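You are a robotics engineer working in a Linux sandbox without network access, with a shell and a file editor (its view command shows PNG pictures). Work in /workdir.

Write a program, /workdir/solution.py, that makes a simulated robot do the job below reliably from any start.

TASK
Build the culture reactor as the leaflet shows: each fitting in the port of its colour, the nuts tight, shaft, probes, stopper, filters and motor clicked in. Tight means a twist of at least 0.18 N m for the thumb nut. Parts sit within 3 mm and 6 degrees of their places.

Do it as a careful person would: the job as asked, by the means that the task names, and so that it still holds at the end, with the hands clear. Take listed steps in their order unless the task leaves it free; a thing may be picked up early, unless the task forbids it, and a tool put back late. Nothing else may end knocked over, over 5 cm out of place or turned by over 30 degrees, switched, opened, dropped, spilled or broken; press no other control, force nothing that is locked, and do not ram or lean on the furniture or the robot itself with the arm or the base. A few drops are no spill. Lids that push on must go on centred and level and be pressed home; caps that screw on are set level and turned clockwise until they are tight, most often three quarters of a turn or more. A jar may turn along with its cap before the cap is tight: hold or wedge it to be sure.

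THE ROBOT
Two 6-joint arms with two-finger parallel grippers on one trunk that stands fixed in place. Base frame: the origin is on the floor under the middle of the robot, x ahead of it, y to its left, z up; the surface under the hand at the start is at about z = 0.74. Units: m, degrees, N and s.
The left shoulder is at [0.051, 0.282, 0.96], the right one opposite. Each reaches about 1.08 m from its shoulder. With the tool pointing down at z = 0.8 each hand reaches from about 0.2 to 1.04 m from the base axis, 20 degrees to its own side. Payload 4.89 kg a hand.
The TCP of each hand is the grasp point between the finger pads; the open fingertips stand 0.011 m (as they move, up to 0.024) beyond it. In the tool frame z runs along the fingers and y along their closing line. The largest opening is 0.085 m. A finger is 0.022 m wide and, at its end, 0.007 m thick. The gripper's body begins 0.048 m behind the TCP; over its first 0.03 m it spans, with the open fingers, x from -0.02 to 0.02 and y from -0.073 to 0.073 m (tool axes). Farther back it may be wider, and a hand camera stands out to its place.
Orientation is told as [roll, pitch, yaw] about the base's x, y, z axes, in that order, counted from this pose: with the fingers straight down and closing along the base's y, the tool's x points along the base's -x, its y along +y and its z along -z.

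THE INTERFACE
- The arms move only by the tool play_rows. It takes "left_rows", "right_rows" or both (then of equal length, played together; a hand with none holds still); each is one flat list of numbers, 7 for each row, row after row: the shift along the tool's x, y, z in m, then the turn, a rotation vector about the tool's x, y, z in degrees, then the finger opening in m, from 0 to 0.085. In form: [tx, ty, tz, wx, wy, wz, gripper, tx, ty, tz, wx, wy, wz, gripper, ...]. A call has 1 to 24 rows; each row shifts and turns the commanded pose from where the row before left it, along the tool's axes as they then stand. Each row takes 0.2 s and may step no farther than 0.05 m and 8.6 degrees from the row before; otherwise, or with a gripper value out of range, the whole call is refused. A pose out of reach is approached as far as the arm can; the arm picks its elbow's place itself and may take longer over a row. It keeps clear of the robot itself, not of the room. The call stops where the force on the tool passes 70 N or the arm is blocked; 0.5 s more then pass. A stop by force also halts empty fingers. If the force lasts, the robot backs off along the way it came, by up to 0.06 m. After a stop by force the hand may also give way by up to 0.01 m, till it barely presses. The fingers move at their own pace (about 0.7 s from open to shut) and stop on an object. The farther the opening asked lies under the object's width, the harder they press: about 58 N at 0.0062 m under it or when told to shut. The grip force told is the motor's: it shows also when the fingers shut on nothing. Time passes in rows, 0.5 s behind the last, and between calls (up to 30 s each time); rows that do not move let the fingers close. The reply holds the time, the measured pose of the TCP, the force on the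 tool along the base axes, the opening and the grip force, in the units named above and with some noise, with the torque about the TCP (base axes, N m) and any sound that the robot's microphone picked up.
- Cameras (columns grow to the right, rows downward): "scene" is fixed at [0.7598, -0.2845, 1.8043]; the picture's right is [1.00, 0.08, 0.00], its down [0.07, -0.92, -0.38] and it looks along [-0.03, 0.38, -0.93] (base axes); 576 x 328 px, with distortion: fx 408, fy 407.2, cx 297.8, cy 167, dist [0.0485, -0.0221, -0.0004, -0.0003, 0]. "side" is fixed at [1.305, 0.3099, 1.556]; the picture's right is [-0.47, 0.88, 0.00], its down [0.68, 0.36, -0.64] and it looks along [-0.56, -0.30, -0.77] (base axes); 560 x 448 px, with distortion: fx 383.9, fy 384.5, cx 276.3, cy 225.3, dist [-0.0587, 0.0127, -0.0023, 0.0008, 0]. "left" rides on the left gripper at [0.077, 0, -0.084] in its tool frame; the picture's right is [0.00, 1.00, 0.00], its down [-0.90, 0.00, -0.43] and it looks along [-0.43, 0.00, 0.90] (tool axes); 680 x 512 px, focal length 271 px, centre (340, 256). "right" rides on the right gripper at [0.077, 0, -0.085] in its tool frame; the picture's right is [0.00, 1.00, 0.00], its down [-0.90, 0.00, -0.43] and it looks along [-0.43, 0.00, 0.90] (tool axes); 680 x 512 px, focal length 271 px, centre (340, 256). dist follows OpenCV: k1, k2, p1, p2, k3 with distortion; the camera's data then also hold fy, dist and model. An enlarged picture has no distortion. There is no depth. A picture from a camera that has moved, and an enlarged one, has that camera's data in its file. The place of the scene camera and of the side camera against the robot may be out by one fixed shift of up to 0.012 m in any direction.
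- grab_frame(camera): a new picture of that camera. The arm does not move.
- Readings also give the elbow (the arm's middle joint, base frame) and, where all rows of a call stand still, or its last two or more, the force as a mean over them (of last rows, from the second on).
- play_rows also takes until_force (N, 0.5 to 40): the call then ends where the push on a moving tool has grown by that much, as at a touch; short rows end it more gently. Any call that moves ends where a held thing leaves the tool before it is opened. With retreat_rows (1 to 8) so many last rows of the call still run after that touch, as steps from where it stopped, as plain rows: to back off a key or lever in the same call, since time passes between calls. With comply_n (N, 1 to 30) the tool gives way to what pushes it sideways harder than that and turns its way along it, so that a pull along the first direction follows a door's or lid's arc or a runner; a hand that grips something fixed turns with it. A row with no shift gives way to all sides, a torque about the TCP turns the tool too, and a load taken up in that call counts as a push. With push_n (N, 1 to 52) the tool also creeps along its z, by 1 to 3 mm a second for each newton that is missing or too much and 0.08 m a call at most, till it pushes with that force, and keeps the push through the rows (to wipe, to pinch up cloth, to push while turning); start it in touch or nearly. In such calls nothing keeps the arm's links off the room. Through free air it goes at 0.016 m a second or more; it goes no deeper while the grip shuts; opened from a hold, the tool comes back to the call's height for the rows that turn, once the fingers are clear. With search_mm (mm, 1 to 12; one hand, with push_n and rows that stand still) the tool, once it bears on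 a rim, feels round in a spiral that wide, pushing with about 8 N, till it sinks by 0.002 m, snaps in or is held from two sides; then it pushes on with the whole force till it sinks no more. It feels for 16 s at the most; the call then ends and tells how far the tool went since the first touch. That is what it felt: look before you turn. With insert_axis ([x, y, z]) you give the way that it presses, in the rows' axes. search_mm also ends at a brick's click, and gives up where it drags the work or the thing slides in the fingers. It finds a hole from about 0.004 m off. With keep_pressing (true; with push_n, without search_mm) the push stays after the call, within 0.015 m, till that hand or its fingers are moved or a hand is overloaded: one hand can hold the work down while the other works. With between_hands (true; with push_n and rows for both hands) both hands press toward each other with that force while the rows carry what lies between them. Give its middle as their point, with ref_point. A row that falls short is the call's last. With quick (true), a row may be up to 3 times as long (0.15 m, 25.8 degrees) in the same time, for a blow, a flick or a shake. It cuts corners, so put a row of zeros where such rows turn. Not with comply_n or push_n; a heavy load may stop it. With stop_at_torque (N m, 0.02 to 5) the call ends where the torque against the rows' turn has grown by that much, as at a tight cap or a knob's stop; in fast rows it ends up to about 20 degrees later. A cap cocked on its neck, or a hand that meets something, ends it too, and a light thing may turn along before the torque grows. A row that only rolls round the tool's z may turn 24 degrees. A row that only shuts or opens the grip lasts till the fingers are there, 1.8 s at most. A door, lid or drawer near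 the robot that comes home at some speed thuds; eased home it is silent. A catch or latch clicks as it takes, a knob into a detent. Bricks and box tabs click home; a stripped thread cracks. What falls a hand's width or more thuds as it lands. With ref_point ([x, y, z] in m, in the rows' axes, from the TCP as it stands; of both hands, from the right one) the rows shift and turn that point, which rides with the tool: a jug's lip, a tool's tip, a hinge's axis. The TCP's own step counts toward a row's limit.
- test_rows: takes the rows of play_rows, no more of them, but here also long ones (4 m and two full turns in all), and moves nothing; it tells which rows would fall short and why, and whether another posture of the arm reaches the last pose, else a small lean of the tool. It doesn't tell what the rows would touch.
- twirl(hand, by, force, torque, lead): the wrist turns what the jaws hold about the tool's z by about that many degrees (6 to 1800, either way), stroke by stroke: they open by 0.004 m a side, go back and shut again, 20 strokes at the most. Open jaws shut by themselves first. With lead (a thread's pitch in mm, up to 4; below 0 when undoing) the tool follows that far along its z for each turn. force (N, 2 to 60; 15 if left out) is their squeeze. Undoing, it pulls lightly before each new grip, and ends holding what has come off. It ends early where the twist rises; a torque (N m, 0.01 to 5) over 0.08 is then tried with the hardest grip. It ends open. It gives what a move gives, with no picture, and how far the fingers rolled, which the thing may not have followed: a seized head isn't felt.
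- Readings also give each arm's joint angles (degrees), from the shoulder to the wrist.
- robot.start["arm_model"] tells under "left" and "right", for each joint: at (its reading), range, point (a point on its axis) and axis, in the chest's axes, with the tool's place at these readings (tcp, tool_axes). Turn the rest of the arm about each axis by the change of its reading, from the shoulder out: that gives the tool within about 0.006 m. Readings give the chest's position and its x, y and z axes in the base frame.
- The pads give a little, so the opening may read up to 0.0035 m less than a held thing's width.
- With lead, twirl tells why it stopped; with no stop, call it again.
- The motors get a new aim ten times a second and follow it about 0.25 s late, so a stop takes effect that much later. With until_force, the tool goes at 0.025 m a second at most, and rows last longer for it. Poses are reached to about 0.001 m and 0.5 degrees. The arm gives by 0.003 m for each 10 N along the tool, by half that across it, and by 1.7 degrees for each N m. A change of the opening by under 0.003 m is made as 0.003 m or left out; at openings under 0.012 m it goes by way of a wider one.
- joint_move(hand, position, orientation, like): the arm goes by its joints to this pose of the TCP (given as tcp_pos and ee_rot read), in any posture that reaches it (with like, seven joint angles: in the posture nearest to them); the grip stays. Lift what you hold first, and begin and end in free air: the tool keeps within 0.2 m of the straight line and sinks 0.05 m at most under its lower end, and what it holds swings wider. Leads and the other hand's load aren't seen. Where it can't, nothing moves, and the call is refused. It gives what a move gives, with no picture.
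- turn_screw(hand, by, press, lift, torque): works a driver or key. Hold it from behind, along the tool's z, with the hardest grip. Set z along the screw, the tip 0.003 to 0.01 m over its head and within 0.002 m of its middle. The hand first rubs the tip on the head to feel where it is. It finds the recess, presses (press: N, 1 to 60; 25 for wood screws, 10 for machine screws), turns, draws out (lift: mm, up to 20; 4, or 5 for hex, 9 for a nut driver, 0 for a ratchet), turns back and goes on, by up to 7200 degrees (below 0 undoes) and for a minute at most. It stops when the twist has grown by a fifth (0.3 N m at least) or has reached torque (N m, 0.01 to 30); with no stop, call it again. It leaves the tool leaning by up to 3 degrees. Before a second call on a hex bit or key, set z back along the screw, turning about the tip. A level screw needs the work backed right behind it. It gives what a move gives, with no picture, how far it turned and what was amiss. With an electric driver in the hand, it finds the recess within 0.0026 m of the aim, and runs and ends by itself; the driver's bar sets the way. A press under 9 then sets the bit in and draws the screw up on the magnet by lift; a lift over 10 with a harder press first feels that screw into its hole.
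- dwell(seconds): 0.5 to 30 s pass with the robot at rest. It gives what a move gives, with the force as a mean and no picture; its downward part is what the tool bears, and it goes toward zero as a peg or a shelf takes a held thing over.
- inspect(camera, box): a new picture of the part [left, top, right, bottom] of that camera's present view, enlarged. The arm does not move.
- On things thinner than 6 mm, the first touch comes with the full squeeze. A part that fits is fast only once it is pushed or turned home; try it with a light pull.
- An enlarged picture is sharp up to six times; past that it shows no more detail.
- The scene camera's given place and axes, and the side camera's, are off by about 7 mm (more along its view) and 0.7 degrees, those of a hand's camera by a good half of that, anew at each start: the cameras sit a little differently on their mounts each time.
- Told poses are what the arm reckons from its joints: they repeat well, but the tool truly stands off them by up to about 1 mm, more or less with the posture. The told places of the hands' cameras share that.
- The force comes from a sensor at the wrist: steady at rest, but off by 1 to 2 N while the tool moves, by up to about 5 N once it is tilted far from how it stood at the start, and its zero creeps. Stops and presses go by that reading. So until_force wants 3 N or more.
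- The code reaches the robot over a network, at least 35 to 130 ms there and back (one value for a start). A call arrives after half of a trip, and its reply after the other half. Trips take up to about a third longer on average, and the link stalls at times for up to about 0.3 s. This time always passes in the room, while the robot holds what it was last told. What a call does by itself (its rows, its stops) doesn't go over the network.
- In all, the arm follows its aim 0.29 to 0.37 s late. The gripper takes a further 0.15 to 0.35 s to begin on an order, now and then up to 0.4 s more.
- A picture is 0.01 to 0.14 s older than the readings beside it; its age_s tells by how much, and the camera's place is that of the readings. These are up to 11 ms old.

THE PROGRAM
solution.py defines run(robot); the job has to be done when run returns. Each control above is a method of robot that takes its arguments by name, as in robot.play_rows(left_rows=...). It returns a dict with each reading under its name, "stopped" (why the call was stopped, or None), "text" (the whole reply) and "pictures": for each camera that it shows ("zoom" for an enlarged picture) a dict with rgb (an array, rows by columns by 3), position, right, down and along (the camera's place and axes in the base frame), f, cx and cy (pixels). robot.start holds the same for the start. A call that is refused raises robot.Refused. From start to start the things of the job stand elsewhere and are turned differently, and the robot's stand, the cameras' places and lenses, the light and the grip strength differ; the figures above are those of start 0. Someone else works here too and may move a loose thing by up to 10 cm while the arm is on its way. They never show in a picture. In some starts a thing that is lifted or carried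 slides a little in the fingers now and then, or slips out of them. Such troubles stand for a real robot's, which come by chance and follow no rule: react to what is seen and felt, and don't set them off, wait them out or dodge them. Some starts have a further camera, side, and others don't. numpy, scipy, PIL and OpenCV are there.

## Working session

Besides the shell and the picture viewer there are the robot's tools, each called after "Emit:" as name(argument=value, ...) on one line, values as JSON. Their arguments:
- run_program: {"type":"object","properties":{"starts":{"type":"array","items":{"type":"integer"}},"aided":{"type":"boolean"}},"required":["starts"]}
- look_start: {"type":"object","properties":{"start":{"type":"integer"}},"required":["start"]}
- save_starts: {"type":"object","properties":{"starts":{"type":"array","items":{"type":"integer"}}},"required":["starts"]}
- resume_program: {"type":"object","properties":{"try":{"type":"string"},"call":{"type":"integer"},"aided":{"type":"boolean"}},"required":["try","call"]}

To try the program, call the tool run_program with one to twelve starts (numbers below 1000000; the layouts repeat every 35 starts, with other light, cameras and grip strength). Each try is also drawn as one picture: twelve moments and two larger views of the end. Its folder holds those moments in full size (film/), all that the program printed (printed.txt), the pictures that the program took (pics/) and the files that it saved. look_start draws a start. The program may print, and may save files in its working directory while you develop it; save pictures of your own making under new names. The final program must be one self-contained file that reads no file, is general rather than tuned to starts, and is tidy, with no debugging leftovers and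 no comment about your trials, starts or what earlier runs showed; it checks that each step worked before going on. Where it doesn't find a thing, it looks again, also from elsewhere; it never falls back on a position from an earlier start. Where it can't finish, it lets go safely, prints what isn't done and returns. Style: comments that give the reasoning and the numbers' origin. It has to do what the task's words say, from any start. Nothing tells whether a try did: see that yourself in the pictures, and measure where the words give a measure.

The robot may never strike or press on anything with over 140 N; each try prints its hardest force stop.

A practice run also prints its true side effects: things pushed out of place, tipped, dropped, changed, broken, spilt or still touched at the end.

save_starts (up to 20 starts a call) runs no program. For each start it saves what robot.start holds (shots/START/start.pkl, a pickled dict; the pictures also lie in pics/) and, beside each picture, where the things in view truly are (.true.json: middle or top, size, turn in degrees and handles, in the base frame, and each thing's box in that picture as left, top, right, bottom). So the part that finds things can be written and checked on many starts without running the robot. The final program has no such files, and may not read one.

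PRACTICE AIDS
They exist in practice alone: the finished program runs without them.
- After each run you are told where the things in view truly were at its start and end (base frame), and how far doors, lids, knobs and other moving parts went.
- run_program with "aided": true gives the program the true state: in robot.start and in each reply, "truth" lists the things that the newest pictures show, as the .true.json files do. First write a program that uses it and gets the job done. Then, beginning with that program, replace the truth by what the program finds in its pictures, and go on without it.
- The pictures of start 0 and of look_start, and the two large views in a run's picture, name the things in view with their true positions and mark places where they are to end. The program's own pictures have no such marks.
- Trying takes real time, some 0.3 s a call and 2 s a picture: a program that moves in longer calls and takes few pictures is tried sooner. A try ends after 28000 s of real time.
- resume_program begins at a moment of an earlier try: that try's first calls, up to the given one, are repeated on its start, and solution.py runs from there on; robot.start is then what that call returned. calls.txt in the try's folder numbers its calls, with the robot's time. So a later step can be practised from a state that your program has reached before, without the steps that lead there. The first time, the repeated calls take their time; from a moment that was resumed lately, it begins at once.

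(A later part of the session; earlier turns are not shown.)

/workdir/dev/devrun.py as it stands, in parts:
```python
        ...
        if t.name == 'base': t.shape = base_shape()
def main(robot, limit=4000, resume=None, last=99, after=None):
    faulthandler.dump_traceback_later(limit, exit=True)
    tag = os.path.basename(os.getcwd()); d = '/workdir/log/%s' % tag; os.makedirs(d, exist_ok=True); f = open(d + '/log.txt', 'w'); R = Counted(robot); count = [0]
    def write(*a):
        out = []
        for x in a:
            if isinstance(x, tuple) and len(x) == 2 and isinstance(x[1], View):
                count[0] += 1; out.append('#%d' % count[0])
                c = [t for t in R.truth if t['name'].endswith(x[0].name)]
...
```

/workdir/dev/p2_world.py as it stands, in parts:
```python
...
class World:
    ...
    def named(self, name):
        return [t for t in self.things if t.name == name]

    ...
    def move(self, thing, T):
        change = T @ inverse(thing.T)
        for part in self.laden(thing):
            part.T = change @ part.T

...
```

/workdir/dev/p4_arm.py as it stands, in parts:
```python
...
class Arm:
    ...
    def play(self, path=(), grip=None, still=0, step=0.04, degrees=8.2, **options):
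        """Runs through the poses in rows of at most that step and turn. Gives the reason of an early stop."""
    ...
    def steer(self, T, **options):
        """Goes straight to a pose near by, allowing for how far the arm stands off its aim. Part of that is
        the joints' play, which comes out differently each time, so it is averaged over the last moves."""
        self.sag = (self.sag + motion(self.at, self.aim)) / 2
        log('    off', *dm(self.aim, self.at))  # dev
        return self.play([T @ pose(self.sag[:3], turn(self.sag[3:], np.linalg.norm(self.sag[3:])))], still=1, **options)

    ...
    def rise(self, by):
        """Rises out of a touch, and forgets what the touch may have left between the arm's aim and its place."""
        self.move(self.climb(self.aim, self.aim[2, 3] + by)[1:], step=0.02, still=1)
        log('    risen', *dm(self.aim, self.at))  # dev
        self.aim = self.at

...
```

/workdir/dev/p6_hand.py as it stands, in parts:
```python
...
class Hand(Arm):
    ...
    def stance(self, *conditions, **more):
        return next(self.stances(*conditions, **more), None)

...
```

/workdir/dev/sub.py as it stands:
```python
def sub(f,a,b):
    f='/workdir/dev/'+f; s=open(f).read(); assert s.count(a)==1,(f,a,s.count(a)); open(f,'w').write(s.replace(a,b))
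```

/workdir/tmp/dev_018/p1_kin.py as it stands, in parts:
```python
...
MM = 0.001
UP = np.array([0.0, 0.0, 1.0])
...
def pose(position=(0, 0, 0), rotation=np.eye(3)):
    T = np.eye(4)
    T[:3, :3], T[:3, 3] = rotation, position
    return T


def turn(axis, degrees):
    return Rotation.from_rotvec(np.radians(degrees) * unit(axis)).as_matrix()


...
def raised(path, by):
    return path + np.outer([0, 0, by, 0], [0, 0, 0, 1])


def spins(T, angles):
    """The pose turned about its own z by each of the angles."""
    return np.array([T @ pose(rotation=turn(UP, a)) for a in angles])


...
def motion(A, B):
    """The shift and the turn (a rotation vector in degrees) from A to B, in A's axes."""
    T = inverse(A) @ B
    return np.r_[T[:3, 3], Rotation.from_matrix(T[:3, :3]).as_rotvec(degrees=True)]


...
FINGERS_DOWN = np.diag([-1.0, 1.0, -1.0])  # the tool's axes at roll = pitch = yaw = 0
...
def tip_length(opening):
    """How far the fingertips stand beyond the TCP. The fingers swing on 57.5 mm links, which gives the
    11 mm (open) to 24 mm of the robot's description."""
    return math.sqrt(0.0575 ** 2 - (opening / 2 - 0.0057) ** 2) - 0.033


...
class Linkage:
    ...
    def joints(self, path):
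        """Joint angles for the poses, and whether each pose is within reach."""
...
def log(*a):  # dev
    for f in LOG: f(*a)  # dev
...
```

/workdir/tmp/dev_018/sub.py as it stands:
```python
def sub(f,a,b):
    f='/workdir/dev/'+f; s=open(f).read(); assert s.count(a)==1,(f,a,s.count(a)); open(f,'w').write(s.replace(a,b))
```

```bash
cd /workdir; ls runs/018_start26; cat runs/018_start26/printed.txt | tail -20; grep -n -E "stroke|twirl|== stage" log/018_start26/log.txt | sed -n 1,50p | cut -c1-200; cd dev; (./py t7.py 1 4 9 > ../tmp/a.txt 2>&1 & ./py t7.py 22 26 > ../tmp/b.txt 2>&1; wait); cat ../tmp/a.txt ../tmp/b.txt | cut -c1-900
```

```text
calls.txt
film
film.png
pics
printed.txt
solution.py
spacer sleeve, attempt 1: the spacer sleeve is not where it was
motor, attempt 1: the motor did not go in
motor, attempt 2: the motor did not go in
motor, attempt 3: the motor did not go in
motor, attempt 4: the motor did not go in
motor, attempt 5: the motor did not go in
motor, attempt 6: the motor did not go in
motor, attempt 7: the motor did not go in
1:0/0s == stage 0  cpu 0
14:40/51s == stage 1 stirrer shaft cpu 31
52:109/197s == stage 2 steel impeller cpu 43
68:132/226s == stage 3 spacer sleeve cpu 44
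90:199/318s == stage 4 plastic impeller cpu 46
106:224/351s == stage 5 head plate cpu 47
123:249/394s == stage 6 thumb nut cpu 48
141:276/437s   stroke 312 25.6 [-0.4, 0.7, -0.6] [-1.8  1.9  0.3] [ 0.03 -0.04  0.02] None
142:280/449s   stroke 312 25.6 [-0.2, 0.6, -0.7] [-2.4  2.2  0.3] [ 0.03 -0.08 -0.01] None
143:284/461s   stroke 312 25.3 [-0.5, 0.5, -1.1] [-2.9  3.   0. ] [ 0.01 -0.07  0.02] None
144:288/472s   stroke 312 25.9 [-0.5, 0.5, -1.1] [-1.9  2.6 -0.4] [ 0.05 -0.02  0.02] None
145:292/484s   stroke 312 25.3 [-0.1, 0.8, -0.7] [-1.6  2.9  0.2] [-0.06 -0.03  0.01] None
146:296/494s   stroke 312 25.9 [-0.1, 0.8, -0.7] [ 1.1  3.1 -0.1] [-0.04 -0.03  0.  ] None
148:300/505s   stroke 312 25.3 [-0.0, 0.9, -0.6] [0.3 1.2 0.3] [ 0.07  0.05 -0.21] STOP
149:301/526s   twirl [ 0.   -0.01 -0.01] the twist at the wrist rose to the torque asked for
151:305/530s == stage 7 thumb nut cpu 50
183:353/603s   stroke 312 25.3 [0.0, 0.6, -1.2] [-1.9  2.6 -0.2] [ 0.04 -0.05  0.01] None
184:357/614s   stroke 312 25.9 [0.6, 1.0, -1.4] [ 1.4  2.2 -0.2] [-0.02 -0.09 -0.01] None
185:361/625s   stroke 312 25.3 [0.3, 0.9, -0.6] [ 1.1  2.2 -0.3] [-0.01 -0.11  0.  ] None
186:365/637s   stroke 312 25.6 [0.2, 0.6, -1.2] [0.7 3.3 0. ] [ 0.04 -0.06  0.01] None
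187:369/649s   stroke 312 25.6 [0.1, 0.7, -0.9] [-2.   2.9 -0.3] [-0.07 -0.06  0.  ] None
188:373/659s   stroke 312 25.3 [0.3, 0.8, -0.5] [0.5 3.6 0.5] [ 0.05 -0.18  0.  ] None
190:377/671s   stroke 312 25.9 [0.2, 1.1, -0.9] [-1.8  0.9  0.4] [ 0.12  0.12 -0.16] STOP
191:378/692s   twirl [ 0.   -0.05 -0.01] the twist at the wrist rose to the torque asked for
193:382/695s == stage 8 thumb nut cpu 55
211:409/740s   stroke 312 25.6 [0.1, 1.0, -0.7] [0.3 2.6 0.1] [ 0.05 -0.11  0.01] None
212:413/752s   stroke 312 24.8 [0.0, 1.1, -0.8] [0.4 2.6 0.1] [ 0.05 -0.12  0.01] None
213:417/764s   stroke 312 25.9 [0.3, 1.1, -0.9] [0.4 2.5 0.2] [ 0.04 -0.1   0.02] None
214:421/775s   stroke 312 25.6 [-0.2, 0.8, -0.7] [-2.   3.3 -0.3] [ 0.06 -0.1   0.02] None
215:425/786s   stroke 312 25.6 [0.3, 1.2, -1.2] [0.4 2.8 0.4] [ 0.06 -0.17  0.02] None
216:429/797s   stroke 312 25.6 [0.2, 1.0, -0.8] [ 0.6  2.7 -0.3] [ 0.05 -0.11  0.  ] None
218:433/809s   stroke 312 25.3 [0.0, 1.3, -0.8] [-1.3  0.4  1. ] [ 0.24  0.17 -0.09] STOP
219:434/831s   twirl [ 0.09 -0.07 -0.01] the twist at the wrist rose to the torque asked for
221:438/834s == stage 9 drive coupling cpu 57
237:464/870s == stage 10 blanking stopper cpu 58
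260:496/915s == stage 11 temperature probe cpu 59
285:528/961s == stage 12 oxygen probe cpu 60
309:557/1003s == stage 13 acidity probe cpu 61
334:586/1047s == stage 14 vent condenser cpu 62
351:610/1078s == stage 15 air pipe cpu 63
367:634/1114s == stage 16 filter cpu 64
390:665/1161s == stage 17 filter cpu 65
413:697/1207s == stage 18 motor cpu 67
556:    write('== stage', k, getattr(stage, 'args', [''])[0], 'cpu %.0f' % time.process_time()); stage()
1 left cpu 20 rows 2999 draw [-110.0, 90.0, 0.0] ['thumb nut', 'motor'] | MOVE thumb l 0 | MOVE motor l 90 | stirr 12 | head  38 | blank 45 | oxyge 12 | air p 12 | filte 30 | MOVE filte l 90 | filte 38 | MOVE motor l 60
4 left cpu 23 rows 3317 draw [-80.0, 70.0, 0.0] ['thumb nut'] | MOVE thumb l 0 | stirr 12 | MOVE plast r 22 | MOVE head  l 45 | MOVE thumb l 12 | MOVE drive r 12 | blank 30 | oxyge 12 | air p 12 | filte 30 | filte 38 | MOVE motor l 60
9 left cpu 27 rows 2911 MOVE steel l 12 | head  30 | MOVE blank l 75 | blank 30 | MOVE filte l 105 | filte 52 | MOVE motor l 60
22 right cpu 41 rows 3170 MOVE plast r 22 | MOVE head  r 22 | MOVE thumb l 22 | blank 52 | filte 38 | MOVE filte r 105 | filte 30 | MOVE motor r 90 | MOVE motor r 60
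26 left cpu 20 rows 3071 draw [-50.0, 90.0, 0.0] ['blanking stopper'] | MOVE blank l 90 | stirr 12 | head  12 | MOVE thumb l 12 | blank 45 | oxyge 22 | acidi 12 | vent  12 | air p 12 | filte 30 | filte 45 | MOVE motor l 60
```

```bash
cd /workdir; grep -n -B12 -A8 "slipped" log/018_*/log.txt | cut -c1-220 | head -60; grep -n "TROUBLE" log/018_*/log.txt | grep -v "motor did not go" | cut -c1-160
```

```text
log/018_start7/log.txt-401-743/1266s      heard: snap
log/018_start7/log.txt-402-743/1266s   press 35 ([0.7, 0.0, -1.1], [-0.1, -0.8, 0.0]) [-2.6 -0.6 35.1] heard: snap
log/018_start7/log.txt-403-747/1270s confirm filter [-0.2, 0.0, 0.1] agree 0.67 #111
log/018_start7/log.txt-404-747/1270s == stage 18 motor cpu 60
log/018_start7/log.txt-405-750/1276s fit motor [775.3, -72.7, 759.1] by [1.5, -0.4, 0.1] tilt 90.0 agree 0.55 #112
log/018_start7/log.txt-406-750/1276s relocate motor left [660.0, 355.0] lean 60
log/018_start7/log.txt-407-753/1283s fit motor [775.2, -72.6, 759.3] by [-0.0, 0.1, 0.2] tilt 90.0 agree 0.58 #113
log/018_start7/log.txt-408-753/1283s     off [-2.7, 0.3, -18.4] [0.1, 1.0, -0.2]
log/018_start7/log.txt-409-754/1284s     off [-3.9, -0.2, -18.7] [0.2, 0.9, 0.1]
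log/018_start7/log.txt-410-756/1288s grip 38.8 ([-0.8, 0.4, -4.0], [-0.1, 0.0, -0.0]) [0.8 0.6 2. ]
log/018_start7/log.txt-411-758/1293s      heard: thud
log/018_start7/log.txt-412-758/1293s     stop [766.7, -82.5, 1105.3] aim [-1.2, 0.5, 17.7] [0.4 1.  0.4] [-0.17  0.1  -0.03] stopped in row 11 (left hand): the held thing left the tool; the commanded pose is now the
log/018_start7/log.txt:413:758/1293s TROUBLE the motor slipped out of the fingers
log/018_start7/log.txt-414-789/1341s   found motor [914.6, 121.6, 759.0] tilt 90 gain 0.157
log/018_start7/log.txt-415-789/1341s survey [('rack', [701.7, 40.6]), ('base', [816.9, 191.4]), ('leafl', [1172.1, 218.4]), ('holde', [604.0, 123.3]), ('head ', [826.8, 182.1])]  []
log/018_start7/log.txt-416-793/1358s fit motor [916.5, 122.0, 759.0] by [1.9, 0.4, 0.0] tilt 90.0 agree 0.63 #114
log/018_start7/log.txt-417-793/1358s relocate motor left [660.0, 355.0] lean 52
log/018_start7/log.txt-418-793/1358s TROUBLE there is no clear way for the hand
log/018_start7/log.txt-419-796/1367s fit motor [916.5, 122.0, 759.1] by [0.0, 0.0, 0.0] tilt 90.0 agree 0.63 #115
log/018_start7/log.txt-420-796/1367s relocate motor left [660.0, 355.0] lean 52
log/018_start7/log.txt-421-796/1367s TROUBLE there is no clear way for the hand
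log/018_start0/log.txt:361:581/1048s TROUBLE the filter is not where it was
log/018_start22/log.txt:41:92/161s TROUBLE the fingers met something on their way to the steel impeller
log/018_start22/log.txt:110:232/364s TROUBLE the head plate is not where it was
log/018_start22/log.txt:112:272/422s TROUBLE there is no way to bring the head plate to its place
log/018_start22/log.txt:113:272/422s TROUBLE there is no way to bring the head plate to its place
log/018_start22/log.txt:115:288/449s TROUBLE there is no way to bring the head plate to its place
log/018_start22/log.txt:116:288/449s TROUBLE there is no way to bring the head plate to its place
log/018_start22/log.txt:117:288/449s TROUBLE there is no way to bring the head plate to its place
log/018_start22/log.txt:118:288/449s TROUBLE there is no way to bring the head plate to its place
log/018_start26/log.txt:72:139/235s TROUBLE the spacer sleeve is not where it was
log/018_start7/log.txt:88:166/248s TROUBLE the stirrer shaft is not where it was
log/018_start7/log.txt:93:227/334s TROUBLE the stirrer shaft is not where it was
log/018_start7/log.txt:413:758/1293s TROUBLE the motor slipped out of the fingers
log/018_start7/log.txt:418:793/1358s TROUBLE there is no clear way for the hand
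log/018_start7/log.txt:421:796/1367s TROUBLE there is no clear way for the hand
log/018_start7/log.txt:425:820/1415s TROUBLE there is no clear way for the hand
log/018_start7/log.txt:428:823/1424s TROUBLE there is no clear way for the hand
log/018_start7/log.txt:431:826/1433s TROUBLE there is no clear way for the hand
log/018_start7/log.txt:434:829/1442s TROUBLE there is no clear way for the hand
log/018_start9/log.txt:144:261/447s TROUBLE the thumb nut is not where it was
log/018_start9/log.txt:394:681/1168s TROUBLE the air pipe is not where it was
log/018_start9/log.txt:399:741/1258s TROUBLE the air pipe is not where it was
log/018_start9/log.txt:411:796/1350s TROUBLE there is no way to bring the filter to its place
log/018_start9/log.txt:413:812/1380s TROUBLE there is no way to bring the filter to its place
log/018_start9/log.txt:414:812/1380s TROUBLE there is no way to bring the filter to its place
log/018_start9/log.txt:415:812/1380s TROUBLE there is no way to bring the filter to its place
log/018_start9/log.txt:416:812/1380s TROUBLE there is no way to bring the filter to its place
```

```bash
cd /workdir; sed -n 84,100p log/018_start7/log.txt | cut -c1-260; echo; sed -n 390,413p log/018_start9/log.txt | cut -c1-260; echo; sed -n 36,48p log/018_start22/log.txt | cut -c1-260;
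```

```text
156/238s grip 17.5 ([-0.6, -0.2, 0.4], [-0.1, 0.1, 0.2]) [-0.4 -0.6  0.7]
161/245s hold 0.08 ([0.9, 0.6, -0.2], [0.4, -0.5, -0.4]) slid 0.40 ([-9.8, -7.0, -3.4], [-11.2, 15.4, -0.0]) #26 true-seen [0.8, 1.8, 3.6] tilt 2
164/247s hold 0.26 ([0.5, 0.5, -0.1], [1.0, -1.2, 0.1]) slid 0.30 ([-0.3, -0.3, -3.3], [-0.1, -0.1, 0.7]) #27 true-seen [6.8, 6.2, 9.9] tilt 21
166/248s sight stirrer shaft ([-0.2, 0.4, 0.0], [0.0, 0.0, 0.0]) agree 0.17 of 211 #28 true-seen [1.1, -0.5, 0.5] tilt 0
166/248s TROUBLE the stirrer shaft is not where it was
204/300s survey [('rack', [701.7, 40.6]), ('base', [816.6, 192.2]), ('leafl', [1172.1, 218.4]), ('holde', [604.0, 123.3]), ('head ', [965.1, 318.5])]  []
220/326s base [817.1, 192.3, 740.0] -133.43 ([0.5, 0.1, 0.0], [0.0, 0.0, 0.1]) agree 0.63 0.44 ([-1.4, 5.9, 5.8], [0.4, 0.2, -0.2]) #29 #30 #31 #32 #33 true-seen [0.9, -0.3, 0.0] tilt 0
225/333s hold 0.15 ([0.2, 0.5, -0.0], [0.6, -0.2, 0.9]) slid 0.25 ([-1.8, -8.2, 2.6], [-11.4, 2.5, 0.2]) #34 true-seen [1.6, 7.9, 10.7] tilt 23
227/334s sight stirrer shaft ([0.1, 0.7, 0.0], [0.0, 0.0, 0.0]) agree 0.17 of 259 #35 true-seen [0.8, -0.7, 0.5] tilt 0
227/334s TROUBLE the stirrer shaft is not where it was
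265/385s survey [('rack', [701.7, 40.6]), ('base', [816.3, 192.6]), ('leafl', [1172.1, 218.4]), ('holde', [604.0, 123.3]), ('head ', [965.1, 318.5])]  []
265/385s put down plastic impeller [675.0, 490.0, 740.0]
268/392s hold 0.27 ([-0.0, 0.3, -0.0], [0.4, -0.1, 0.3]) slid 0.29 ([-5.8, -9.8, -16.1], [-13.7, 8.1, 0.2]) #36 true-seen [3.7, 8.0, 9.9] tilt 22
268/392s     off [0.4, -0.4, 1.6] [-0.1, 0.1, -0.1]
269/394s   down 12.0 ([0.5, -0.3, 12.5], [0.2, 0.1, 0.3]) [0.3 0.3 0.2] None 
269/394s     off [0.7, -0.5, 1.3] [0.2, 0.1, 0.2]
270/396s   down 3.0 ([0.4, -0.5, 3.3], [-0.2, -0.2, -0.2]) [0.3 0.6 0.2] None 

670/1156s grip 25.1 ([-0.2, 1.2, -0.9], [0.0, 0.0, -0.1]) [-2.3  2.1  5. ]
676/1164s hold 0.22 ([-0.1, -0.1, -0.1], [-0.6, 0.6, -0.0]) slid 0.36 ([-8.4, -8.4, -0.8], [-14.1, 14.4, 0.1]) #99
679/1167s hold 0.35 ([0.6, 0.8, 0.0], [0.9, -0.6, -0.1]) slid 0.41 ([3.1, 3.5, 3.1], [5.2, -5.0, -0.1]) #100
681/1168s sight air pipe ([-0.2, -0.5, 0.0], [0.0, 0.0, 0.0]) agree 0.24 of 174 #101 true-seen [-0.9, 0.2, -0.5] tilt 0
681/1168s TROUBLE the air pipe is not where it was
719/1219s survey [('rack', [528.0, -97.4]), ('base', [723.8, 30.1]), ('leafl', [942.6, -203.9]), ('holde', [459.8, 27.6]), ('head ', [738.2, 28.3])]  []
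735/1251s base [722.9, 30.3, 740.0] -96.38 ([-0.9, 0.2, 0.0], [0.0, 0.0, 0.5]) agree 0.71 0.62 ([-1.6, 1.4, -0.8], [-0.1, 0.2, 0.2]) #102 #103 #104 #105 #106 true-seen [0.1, 0.7, 0.0] tilt 0
739/1257s hold 0.36 ([-0.3, -0.2, -0.0], [-0.1, 0.2, -0.0]) slid 0.45 ([-2.6, -3.3, -11.1], [-5.5, 4.1, -0.1]) #107
741/1258s sight air pipe ([-0.7, -0.7, 0.0], [0.0, 0.0, 0.0]) agree 0.19 of 242 #108 true-seen [-0.7, 0.6, -0.5] tilt 0
741/1258s TROUBLE the air pipe is not where it was
770/1304s survey [('rack', [528.0, -97.4]), ('base', [723.0, 29.8]), ('leafl', [942.6, -203.9]), ('holde', [459.8, 27.6]), ('head ', [737.4, 28.2])]  []
770/1304s put down filter [741.9, 211.9, 741.3]
773/1312s hold 0.57 ([-0.1, 0.2, -0.0], [0.3, -0.3, -0.3]) slid 0.53 ([0.1, 0.1, 0.9], [-0.0, 0.0, -0.2]) #109
773/1312s     off [-1.2, -0.2, -10.4] [0.1, 0.2, 0.1]
774/1314s   down 12.0 ([-1.1, -0.2, 6.3], [-0.2, 0.2, 0.2]) [-1.  -0.6 -0.2] None 
774/1314s     off [-1.7, -0.4, -10.9] [-0.1, 0.3, 0.3]
775/1315s   down 3.0 ([-1.0, -0.1, 2.4], [-0.3, 0.3, 0.2]) [-2.5 -0.7  5. ] None 
775/1315s     off [-2.2, -0.4, -8.7] [-0.3, 0.5, 0.4]
776/1316s     stop [760.8, 231.6, 770.0] aim [2.6, 0.3, 3.6] [-1.2 -0.7  0.3] [ 0.04 -0.08  0.  ] stopped in row 2 (left hand): the force on the tool changed by as much as was asked; the c
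776/1316s   down -2.5 ([-0.9, -0.0, 2.3], [-0.4, 0.4, 0.1]) [-1.2 -0.7  0.3] STOP 
796/1350s base [723.0, 30.2, 740.0] -96.29 ([-0.0, 0.4, 0.0], [0.0, 0.0, -0.3]) agree 0.71 0.60 ([-1.2, 0.7, -0.9], [-0.3, 0.1, 0.2]) #110 #111 #112 #113 #114 true-seen [0.0, 0.8, 0.0] tilt 0
796/1350s TROUBLE there is no way to bring the filter to its place
812/1380s base [722.9, 30.3, 740.0] -96.23 ([-0.1, 0.0, 0.0], [0.0, 0.0, 0.1]) agree 0.71 0.60 ([-1.0, 0.5, -1.1], [-0.3, 0.1, 0.1]) #115 #116 #117 #118 #119 true-seen [0.1, 0.7, 0.0] tilt 0
812/1380s TROUBLE there is no way to bring the filter to its place

85/152s pick steel impeller lean 0 [0.0, 0.0, 35.9]
89/156s fit steel impeller [602.1, -232.1, 749.5] by [0.0, 0.0, -0.1] tilt 0.0 agree 0.67 #12 true-seen [-0.1, 1.1, 0.5] tilt 0
89/156s     off [-0.5, 0.4, -13.9] [-0.2, 0.1, -0.0]
90/158s     off [-0.9, 0.3, -13.4] [0.2, 0.1, -0.1]
91/159s     stop [601.7, -232.3, 774.5] aim [0.7, -0.2, 11.6] [-0.1  1.3  0.7] [-0.19  0.02  0.01] stopped in row 2 (right hand): the force on the tool changed by as much as was asked; the 
92/161s TROUBLE the fingers met something on their way to the steel impeller
130/212s   found steel impeller [602.0, -232.1, 749.5] tilt 0 gain 0.163
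130/212s survey [('rack', [564.8, -132.3]), ('base', [787.0, -85.1]), ('leafl', [994.9, -350.5]), ('holde', [563.6, -40.0]), ('head ', [1006.9, -124.5])]  []
134/225s fit steel impeller [601.6, -232.1, 749.6] by [-0.4, 0.0, 0.1] tilt 0.0 agree 0.85 #13 true-seen [0.4, 1.1, 0.4] tilt 0
134/225s pick steel impeller lean 0 [0.0, 0.0, 35.9]
139/231s fit steel impeller [601.6, -232.1, 749.4] by [0.0, 0.0, -0.2] tilt 0.0 agree 0.71 #14 true-seen [0.4, 1.1, 0.6] tilt 0
139/231s     off [-0.1, 0.3, -0.8] [-0.0, 0.4, 0.2]
140/233s     off [-0.9, 0.2, -0.4] [-0.2, 0.1, -0.1]
```

```bash
cd /workdir/dev; python - <<'E'
from sub import sub
sub('devrun.py', "def main(robot, limit=4000, resume=None, last=99, after=None):", '''def nut_test(job, R):
    h = job.builder
    for nut in job.world.named('thumb nut'):
        grasp = pose((0, 0, 7 * MM + tip_length(nut.kind.width)), FINGERS_DOWN)
        frames = spins(nut.T, ALL_ROUND); frames = frames[np.abs(h.linkage.joints(frames @ grasp)[0][:, 5]) < 2.3]
        T = h.stance(frames, grasp, .034, .03, nut) @ grasp
        h.go(raised(T, .025), grip=.034); h.steer(raised(T, .012)); h.steer(T); h.move(grip=0, still=3); out = []; A = h.at
        for k in range(14):
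            h.play([h.aim @ pose(rotation=turn(UP, 1))], still=2); out.append('%.1f:%.2f' % (motion(A, h.at)[5], -h.torque[2]))
            if -h.torque[2] > .3: break
        p1_kin.log('NUT', *out); h.move(grip=.034, still=2); h.rise(.04)
def main(robot, limit=4000, resume=None, last=99, after=None, hooks={}):''')
sub('devrun.py', "'cpu %.0f' % time.process_time()); stage()\n", "'cpu %.0f' % time.process_time()); stage()\n            if k in hooks: hooks[k](job, R)\n")
E
cat > /workdir/solution.py <<'E'
import sys
sys.path.insert(0, '/workdir/dev')
import devrun
def run(robot):
    devrun.main(robot, 6000, hooks={9: devrun.nut_test})
E
cat /workdir/runs/018_start26/solution.py
```

```text
import sys; sys.path.insert(0, '/workdir/dev')
import devrun
def run(robot): devrun.main(robot, 4000)
```

Emit:
run_program(starts=[22,7,2,5,8,11], aided=true)

```text
start 22: the program ran to its end; ended at 783 s after 397 calls; force stops 0; side effects: none; picture: runs/019_start22/film.png
truly, at the start (base frame, m): reactor base middle [0.787, -0.085, 0.806], turned -178.0 degrees; steel impeller middle [0.602, -0.231, 0.75], turned 96.0 degrees; spacer sleeve middle [0.557, 0.028, 0.75], turned -114.0 degrees; plastic impeller middle [0.903, 0.101, 0.75], turned -172.0 degrees; drive coupling middle [0.636, 0.105, 0.749], turned -142.0 degrees; head plate middle [1.006, -0.124, 0.752], turned -1.0 degrees; air pipe middle [0.562, -0.156, 0.804], turned 171.0 degrees; vent condenser middle [0.615, -0.116, 0.787], turned 171.0 degrees; stirrer shaft middle [0.517, -0.149, 0.804], turned 171.0 degrees; thumb nut middle [0.741, 0.049, 0.749], turned 164.0 degrees; thumb nut middle [0.723, 0.108, 0.749], turned -49.0 degrees; thumb nut middle [0.975, 0.09, 0.749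], turned 176.0 degrees; acidity probe middle [0.57, -0.108, 0.799], turned 171.0 degrees; oxygen probe middle [0.607, -0.163, 0.799], turned 171.0 degrees; temperature probe middle [0.524, -0.101, 0.794], turned 171.0 degrees; blanking stopper middle [0.666, 0.061, 0.749], turned 110.0 degrees
truly, at the end (base frame, m): reactor base middle [0.787, -0.085, 0.806], turned -178.0 degrees; steel impeller middle [0.787, -0.085, 0.795], turned 95.0 degrees; spacer sleeve middle [0.787, -0.084, 0.814], turned -132.0 degrees; plastic impeller middle [0.784, -0.084, 0.834], turned 179.0 degrees; drive coupling middle [0.636, 0.105, 0.749], turned -142.0 degrees; head plate middle [0.788, -0.098, 0.862], turned -177.0 degrees; air pipe middle [0.562, -0.156, 0.804], turned 171.0 degrees; vent condenser middle [0.615, -0.116, 0.787], turned 171.0 degrees; stirrer shaft middle [0.787, -0.085, 0.828], turned 174.0 degrees; thumb nut middle [0.79, -0.159, 0.865], turned 129.0 degrees; thumb nut middle [0.723, 0.108, 0.749], turned -49.0 degrees; thumb nut middle [0.975, 0.09, 0.749], turned 176.0 degrees; acidity probe middle [0.569, -0.108, 0.799], turned 171.0 degrees; oxygen probe middle [0.607, -0.163, 0.799], turned 171.0 degrees; temperature probe middle [0.524, -0.101, 0.794], turned 171.0 degrees; blanking stopper middle [0.666, 0.061, 0.749], turned 110.0 degrees
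steel impeller, attempt 1: the steel impeller cannot be found
thumb nut, attempt 1: there is no way to bring the thumb nut to its place
thumb nut, attempt 2: there is no way to bring the thumb nut to its place
thumb nut, attempt 3: there is no way to bring the thumb nut to its place
thumb nut, attempt 4: there is no way to bring the thumb nut to its place
thumb nut, attempt 5: there is no way to bring the thumb nut to its place
thumb nut, attempt 6: there is no way to bring the thumb nut to its place
thumb nut, attempt 7: there is no way to bring the thumb nut to its place

start 7: the program ran to its end; ended at 1441 s after 798 calls; force stops 0; side effects: bio nut on the floor; picture: runs/019_start7/film.png
truly, at the start (base frame, m): reactor base middle [0.818, 0.192, 0.806], turned -133.0 degrees; steel impeller middle [0.993, 0.495, 0.75], turned 62.0 degrees; spacer sleeve middle [0.841, 0.363, 0.75], turned -4.0 degrees; plastic impeller middle [0.713, 0.405, 0.75], turned 87.0 degrees; drive coupling middle [0.53, 0.229, 0.749], turned 12.0 degrees; head plate middle [0.966, 0.319, 0.752], turned -128.0 degrees; air pipe middle [0.721, 0.026, 0.804], turned -128.0 degrees; vent condenser middle [0.712, 0.092, 0.787], turned -128.0 degrees; stirrer shaft middle [0.693, -0.01, 0.804], turned -128.0 degrees; thumb nut middle [0.728, 0.331, 0.749], turned -33.0 degrees; thumb nut middle [0.926, 0.479, 0.749], turned 138.0 degrees; thumb nut middle [0.787, 0.414, 0.749], turned 116.0 degrees; acidity probe middle [0.684, 0.056, 0.799], turned -128.0 degrees; oxygen probe middle [0.75, 0.062, 0.799], turned -128.0 degrees; temperature probe middle [0.655, 0.02, 0.794], turned -128.0 degrees; blanking stopper middle [0.551, 0.171, 0.749], turned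 146.0 degrees
truly, at the end (base frame, m): reactor base middle [0.818, 0.192, 0.806], turned -134.0 degrees; steel impeller middle [0.818, 0.192, 0.795], turned 35.0 degrees; spacer sleeve middle [0.817, 0.192, 0.814], turned -29.0 degrees; plastic impeller middle [0.819, 0.195, 0.834], turned 66.0 degrees; drive coupling middle [0.53, 0.229, 0.749], turned 12.0 degrees; head plate middle [0.826, 0.183, 0.862], turned -133.0 degrees; air pipe middle [0.721, 0.026, 0.804], turned -128.0 degrees; vent condenser middle [0.712, 0.092, 0.787], turned -128.0 degrees; stirrer shaft middle [0.818, 0.192, 0.828], turned -108.0 degrees; thumb nut middle [0.871, 0.141, 0.865], turned -63.0 degrees; thumb nut middle [0.674, -1.186, 0.013], turned -73.0 degrees; thumb nut middle [0.829, 0.265, 0.865], turned 93.0 degrees; acidity probe middle [0.684, 0.056, 0.799], turned -128.0 degrees; oxygen probe middle [0.75, 0.062, 0.799], turned -128.0 degrees; temperature probe middle [0.655, 0.02, 0.794], turned -128.0 degrees; blanking stopper middle [0.551, 0.171, 0.749], turned 146.0 degrees
head plate, attempt 1: the head plate did not go in
head plate, attempt 2: the head plate did not go in
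thumb nut, attempt 1: the thumb nut slipped out of the fingers
thumb nut, attempt 2: the fingers did not close on the thumb nut as they should
thumb nut, attempt 3: the thumb nut is not where it was
thumb nut, attempt 4: the thumb nut is not where it was
thumb nut, attempt 5: the thumb nut slipped out of the fingers
thumb nut, attempt 6: the thumb nut is not where it was
thumb nut, attempt 7: the thumb nut cannot be found

start 2: the program ran to its end; ended at 1294 s after 751 calls; force stops 0; side effects: none; picture: runs/019_start2/film.png
truly, at the start (base frame, m): reactor base middle [0.838, 0.103, 0.806], turned -135.0 degrees; steel impeller middle [0.81, 0.3, 0.75], turned -43.0 degrees; spacer sleeve middle [0.745, 0.021, 0.75], turned 109.0 degrees; plastic impeller middle [0.699, 0.198, 0.75], turned -14.0 degrees; drive coupling middle [0.547, -0.006, 0.749], turned 175.0 degrees; head plate middle [0.982, 0.464, 0.752], turned 0.0 degrees; air pipe middle [0.715, -0.109, 0.804], turned -147.0 degrees; vent condenser middle [0.727, -0.043, 0.787], turned -147.0 degrees; stirrer shaft middle [0.676, -0.134, 0.804], turned -147.0 degrees; thumb nut middle [0.987, 0.126, 0.749], turned -114.0 degrees; thumb nut middle [0.747, 0.285, 0.749], turned -166.0 degrees; thumb nut middle [0.862, 0.331, 0.749], turned 154.0 degrees; acidity probe middle [0.688, -0.068, 0.799], turned -147.0 degrees; oxygen probe middle [0.753, -0.083, 0.799], turned -147.0 degrees; temperature probe middle [0.65, -0.094, 0.794], turned -147.0 degrees; blanking stopper middle [0.779, 0.216, 0.749], turned 124.0 degrees
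truly, at the end (base frame, m): reactor base middle [0.81, 0.129, 0.806], turned -136.0 degrees; steel impeller middle [0.81, 0.129, 0.795], turned -59.0 degrees; spacer sleeve middle [0.81, 0.129, 0.814], turned 112.0 degrees; plastic impeller middle [0.813, 0.128, 0.834], turned -15.0 degrees; drive coupling middle [0.81, 0.129, 0.883], turned -170.0 degrees; head plate middle [0.819, 0.12, 0.862], turned -135.0 degrees; air pipe middle [0.836, 0.154, 0.848], turned -105.0 degrees; vent condenser middle [0.801, 0.164, 0.866], turned -95.0 degrees; stirrer shaft middle [0.81, 0.129, 0.828], turned -124.0 degrees; thumb nut middle [0.737, 0.117, 0.865], turned -121.0 degrees; thumb nut middle [0.861, 0.077, 0.865], turned 149.0 degrees; thumb nut middle [0.823, 0.202, 0.865], turned 126.0 degrees; acidity probe middle [0.784, 0.104, 0.848], turned 157.0 degrees; oxygen probe middle [0.819, 0.094, 0.848], turned -75.0 degrees; temperature probe middle [0.845, 0.119, 0.853], turned -144.0 degrees; blanking stopper middle [0.775, 0.138, 0.866], turned -174.0 degrees

start 5: the program ran to its end; ended at 1602 s after 947 calls; force stops 1, the hardest at 70 N; side effects: none; picture: runs/019_start5/film.png
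truly, at the start (base frame, m): reactor base middle [0.904, 0.2, 0.806], turned -13.0 degrees; steel impeller middle [0.776, 0.398, 0.75], turned 167.0 degrees; spacer sleeve middle [0.771, 0.468, 0.75], turned -2.0 degrees; plastic impeller middle [0.736, 0.266, 0.75], turned 95.0 degrees; drive coupling middle [0.551, 0.186, 0.749], turned 174.0 degrees; head plate middle [1.09, 0.386, 0.752], turned 128.0 degrees; air pipe middle [0.741, -0.009, 0.804], turned -137.0 degrees; vent condenser middle [0.742, 0.057, 0.787], turned -137.0 degrees; stirrer shaft middle [0.707, -0.04, 0.804], turned -137.0 degrees; thumb nut middle [0.697, 0.21, 0.749], turned -70.0 degrees; thumb nut middle [0.628, 0.156, 0.749], turned 158.0 degrees; thumb nut middle [0.716, 0.336, 0.749], turned 149.0 degrees; acidity probe middle [0.708, 0.026, 0.799], turned -137.0 degrees; oxygen probe middle [0.774, 0.022, 0.799], turned -137.0 degrees; temperature probe middle [0.674, -0.005, 0.794], turned -137.0 degrees; blanking stopper middle [0.498, 0.042, 0.749], turned 146.0 degrees
truly, at the end (base frame, m): reactor base middle [0.839, 0.21, 0.806], turned -13.0 degrees; steel impeller middle [0.84, 0.21, 0.795], turned 153.0 degrees; spacer sleeve middle [0.84, 0.211, 0.814], turned -5.0 degrees; plastic impeller middle [0.839, 0.214, 0.834], turned 100.0 degrees; drive coupling middle [0.839, 0.21, 0.883], turned -179.0 degrees; head plate middle [0.842, 0.223, 0.862], turned -13.0 degrees; air pipe middle [0.805, 0.218, 0.848], turned -93.0 degrees; vent condenser middle [0.815, 0.184, 0.866], turned -63.0 degrees; stirrer shaft middle [0.839, 0.21, 0.828], turned -114.0 degrees; thumb nut middle [0.889, 0.155, 0.865], turned -101.0 degrees; thumb nut middle [0.856, 0.282, 0.865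], turned 153.0 degrees; thumb nut middle [0.771, 0.182, 0.865], turned 119.0 degrees; acidity probe middle [0.874, 0.202, 0.848], turned 176.0 degrees; oxygen probe middle [0.864, 0.236, 0.848], turned 167.0 degrees; temperature probe middle [0.829, 0.244, 0.853], turned -113.0 degrees; blanking stopper middle [0.849, 0.175, 0.866], turned -135.0 degrees
steel impeller, attempt 1: stopped in row 4 (left hand): the force on the tool passed its limit at 70 N (the readings are from after the stop); the commanded pose is now the measured one
filter, attempt 1: the filter slipped out of the fingers
filter, attempt 2: stopped in row 2 (left hand): the held thing left the tool; the commanded pose is now the measured one
filter, attempt 3: the filter slipped out of the fingers
motor, attempt 1: the motor slipped out of the fingers

start 8: the program ran to its end; ended at 2064 s after 1075 calls; force stops 0; side effects: bio link on the floor; picture: runs/019_start8/film.png
truly, at the start (base frame, m): reactor base middle [0.817, 0.258, 0.806], turned 159.0 degrees; steel impeller middle [0.868, 0.542, 0.75], turned 133.0 degrees; spacer sleeve middle [0.608, 0.207, 0.75], turned -124.0 degrees; plastic impeller middle [0.907, 0.413, 0.75], turned 118.0 degrees; drive coupling middle [0.588, 0.175, 0.749], turned 43.0 degrees; head plate middle [1.064, 0.344, 0.752], turned -137.0 degrees; air pipe middle [0.725, -0.003, 0.804], turned -140.0 degrees; vent condenser middle [0.729, 0.064, 0.787], turned -140.0 degrees; stirrer shaft middle [0.69, -0.032, 0.804], turned -140.0 degrees; thumb nut middle [0.983, 0.46, 0.749], turned 170.0 degrees; thumb nut middle [1.119, 0.481, 0.749], turned 146.0 degrees; thumb nut middle [0.788, 0.505, 0.749], turned 53.0 degrees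; acidity probe middle [0.694, 0.034, 0.799], turned -140.0 degrees; oxygen probe middle [0.76, 0.027, 0.799], turned -140.0 degrees; temperature probe middle [0.659, 0.004, 0.794], turned -140.0 degrees; blanking stopper middle [0.6, 0.282, 0.749], turned -162.0 degrees
truly, at the end (base frame, m): reactor base middle [0.816, 0.258, 0.806], turned 159.0 degrees; steel impeller middle [0.816, 0.258, 0.795], turned 119.0 degrees; spacer sleeve middle [0.816, 0.258, 0.814], turned -106.0 degrees; plastic impeller middle [0.815, 0.261, 0.834], turned 109.0 degrees; drive coupling middle [-1.019, 1.418, 0.01], turned 159.0 degrees; head plate middle [0.812, 0.246, 0.862], turned 158.0 degrees; air pipe middle [0.725, -0.003, 0.804], turned -140.0 degrees; vent condenser middle [0.729, 0.064, 0.787], turned -140.0 degrees; stirrer shaft middle [0.816, 0.258, 0.828], turned -112.0 degrees; thumb nut middle [0.888, 0.276, 0.865], turned 160.0 degrees; thumb nut middle [0.775, 0.32, 0.865], turned 115.0 degrees; thumb nut middle [0.789, 0.19, 0.865], turned -50.0 degrees; acidity probe middle [0.694, 0.034, 0.799], turned -140.0 degrees; oxygen probe middle [0.76, 0.027, 0.799], turned -140.0 degrees; temperature probe middle [0.659, 0.004, 0.794], turned -140.0 degrees; blanking stopper middle [0.6, 0.282, 0.749], turned -162.0 degrees
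thumb nut, attempt 1: the thumb nut did not get tight
thumb nut, attempt 2: the thumb nut did not get tight
thumb nut, attempt 3: the thumb nut did not get tight
drive coupling, attempt 1: the drive coupling slipped out of the fingers
drive coupling, attempt 2: the drive coupling cannot be found
drive coupling, attempt 3: the drive coupling cannot be found
drive coupling, attempt 4: the drive coupling cannot be found
drive coupling, attempt 5: the drive coupling cannot be found
drive coupling, attempt 6: the drive coupling cannot be found
drive coupling, attempt 7: the drive coupling cannot be found

start 11: the program ran to its end; ended at 1540 s after 863 calls; force stops 0; side effects: none; picture: runs/019_start11/film.png
truly, at the start (base frame, m): reactor base middle [0.869, 0.128, 0.806], turned 38.0 degrees; steel impeller middle [0.671, 0.18, 0.75], turned 101.0 degrees; spacer sleeve middle [0.795, 0.29, 0.75], turned -87.0 degrees; plastic impeller middle [0.984, 0.004, 0.75], turned 62.0 degrees; drive coupling middle [0.651, -0.159, 0.749], turned 9.0 degrees; head plate middle [1.057, 0.241, 0.752], turned 42.0 degrees; air pipe middle [0.753, -0.055, 0.804], turned -156.0 degrees; vent condenser middle [0.775, 0.008, 0.787], turned -156.0 degrees; stirrer shaft middle [0.711, -0.074, 0.804], turned -156.0 degrees; thumb nut middle [0.92, 0.264, 0.749], turned 58.0 degrees; thumb nut middle [0.923, 0.35, 0.749], turned 90.0 degrees; thumb nut middle [0.968, 0.398, 0.749], turned 140.0 degrees; acidity probe middle [0.733, -0.011, 0.799], turned -156.0 degrees; oxygen probe middle [0.795, -0.036, 0.799], turned -156.0 degrees; temperature probe middle [0.691, -0.03, 0.794], turned -156.0 degrees; blanking stopper middle [0.551, -0.022,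 0.749], turned 35.0 degrees
truly, at the end (base frame, m): reactor base middle [0.821, 0.159, 0.806], turned 35.0 degrees; steel impeller middle [0.821, 0.159, 0.795], turned 146.0 degrees; spacer sleeve middle [0.821, 0.159, 0.814], turned -96.0 degrees; plastic impeller middle [0.821, 0.163, 0.834], turned 85.0 degrees; drive coupling middle [0.821, 0.16, 0.883], turned 34.0 degrees; head plate middle [0.814, 0.17, 0.862], turned 35.0 degrees; air pipe middle [0.792, 0.138, 0.848], turned -108.0 degrees; vent condenser middle [0.825, 0.123, 0.866], turned -92.0 degrees; stirrer shaft middle [0.821, 0.159, 0.828], turned -134.0 degrees; thumb nut middle [0.796, 0.09, 0.865], turned 20.0 degrees; thumb nut middle [0.778, 0.22, 0.865], turned 44.0 degrees; thumb nut middle [0.895, 0.16, 0.865], turned 91.0 degrees; acidity probe middle [0.851, 0.18, 0.848], turned 136.0 degrees; oxygen probe middle [0.818, 0.195, 0.848], turned -145.0 degrees; temperature probe middle [0.789, 0.174, 0.853], turned -98.0 degrees; blanking stopper middle [0.854, 0.144, 0.866], turned -91.0 degrees
steel impeller, attempt 1: the steel impeller slipped out of the fingers
filter, attempt 1: the filter slipped out of the fingers
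filter, attempt 1: the filter slipped out of the fingers
filter, attempt 2: there is no way to bring the filter to its place
filter, attempt 3: there is no way to bring the filter to its place
filter, attempt 4: there is no way to bring the filter to its place
filter, attempt 5: there is no way to bring the filter to its place
filter, attempt 6: there is no way to bring the filter to its place
filter, attempt 7: there is no way to bring the filter to its place
```

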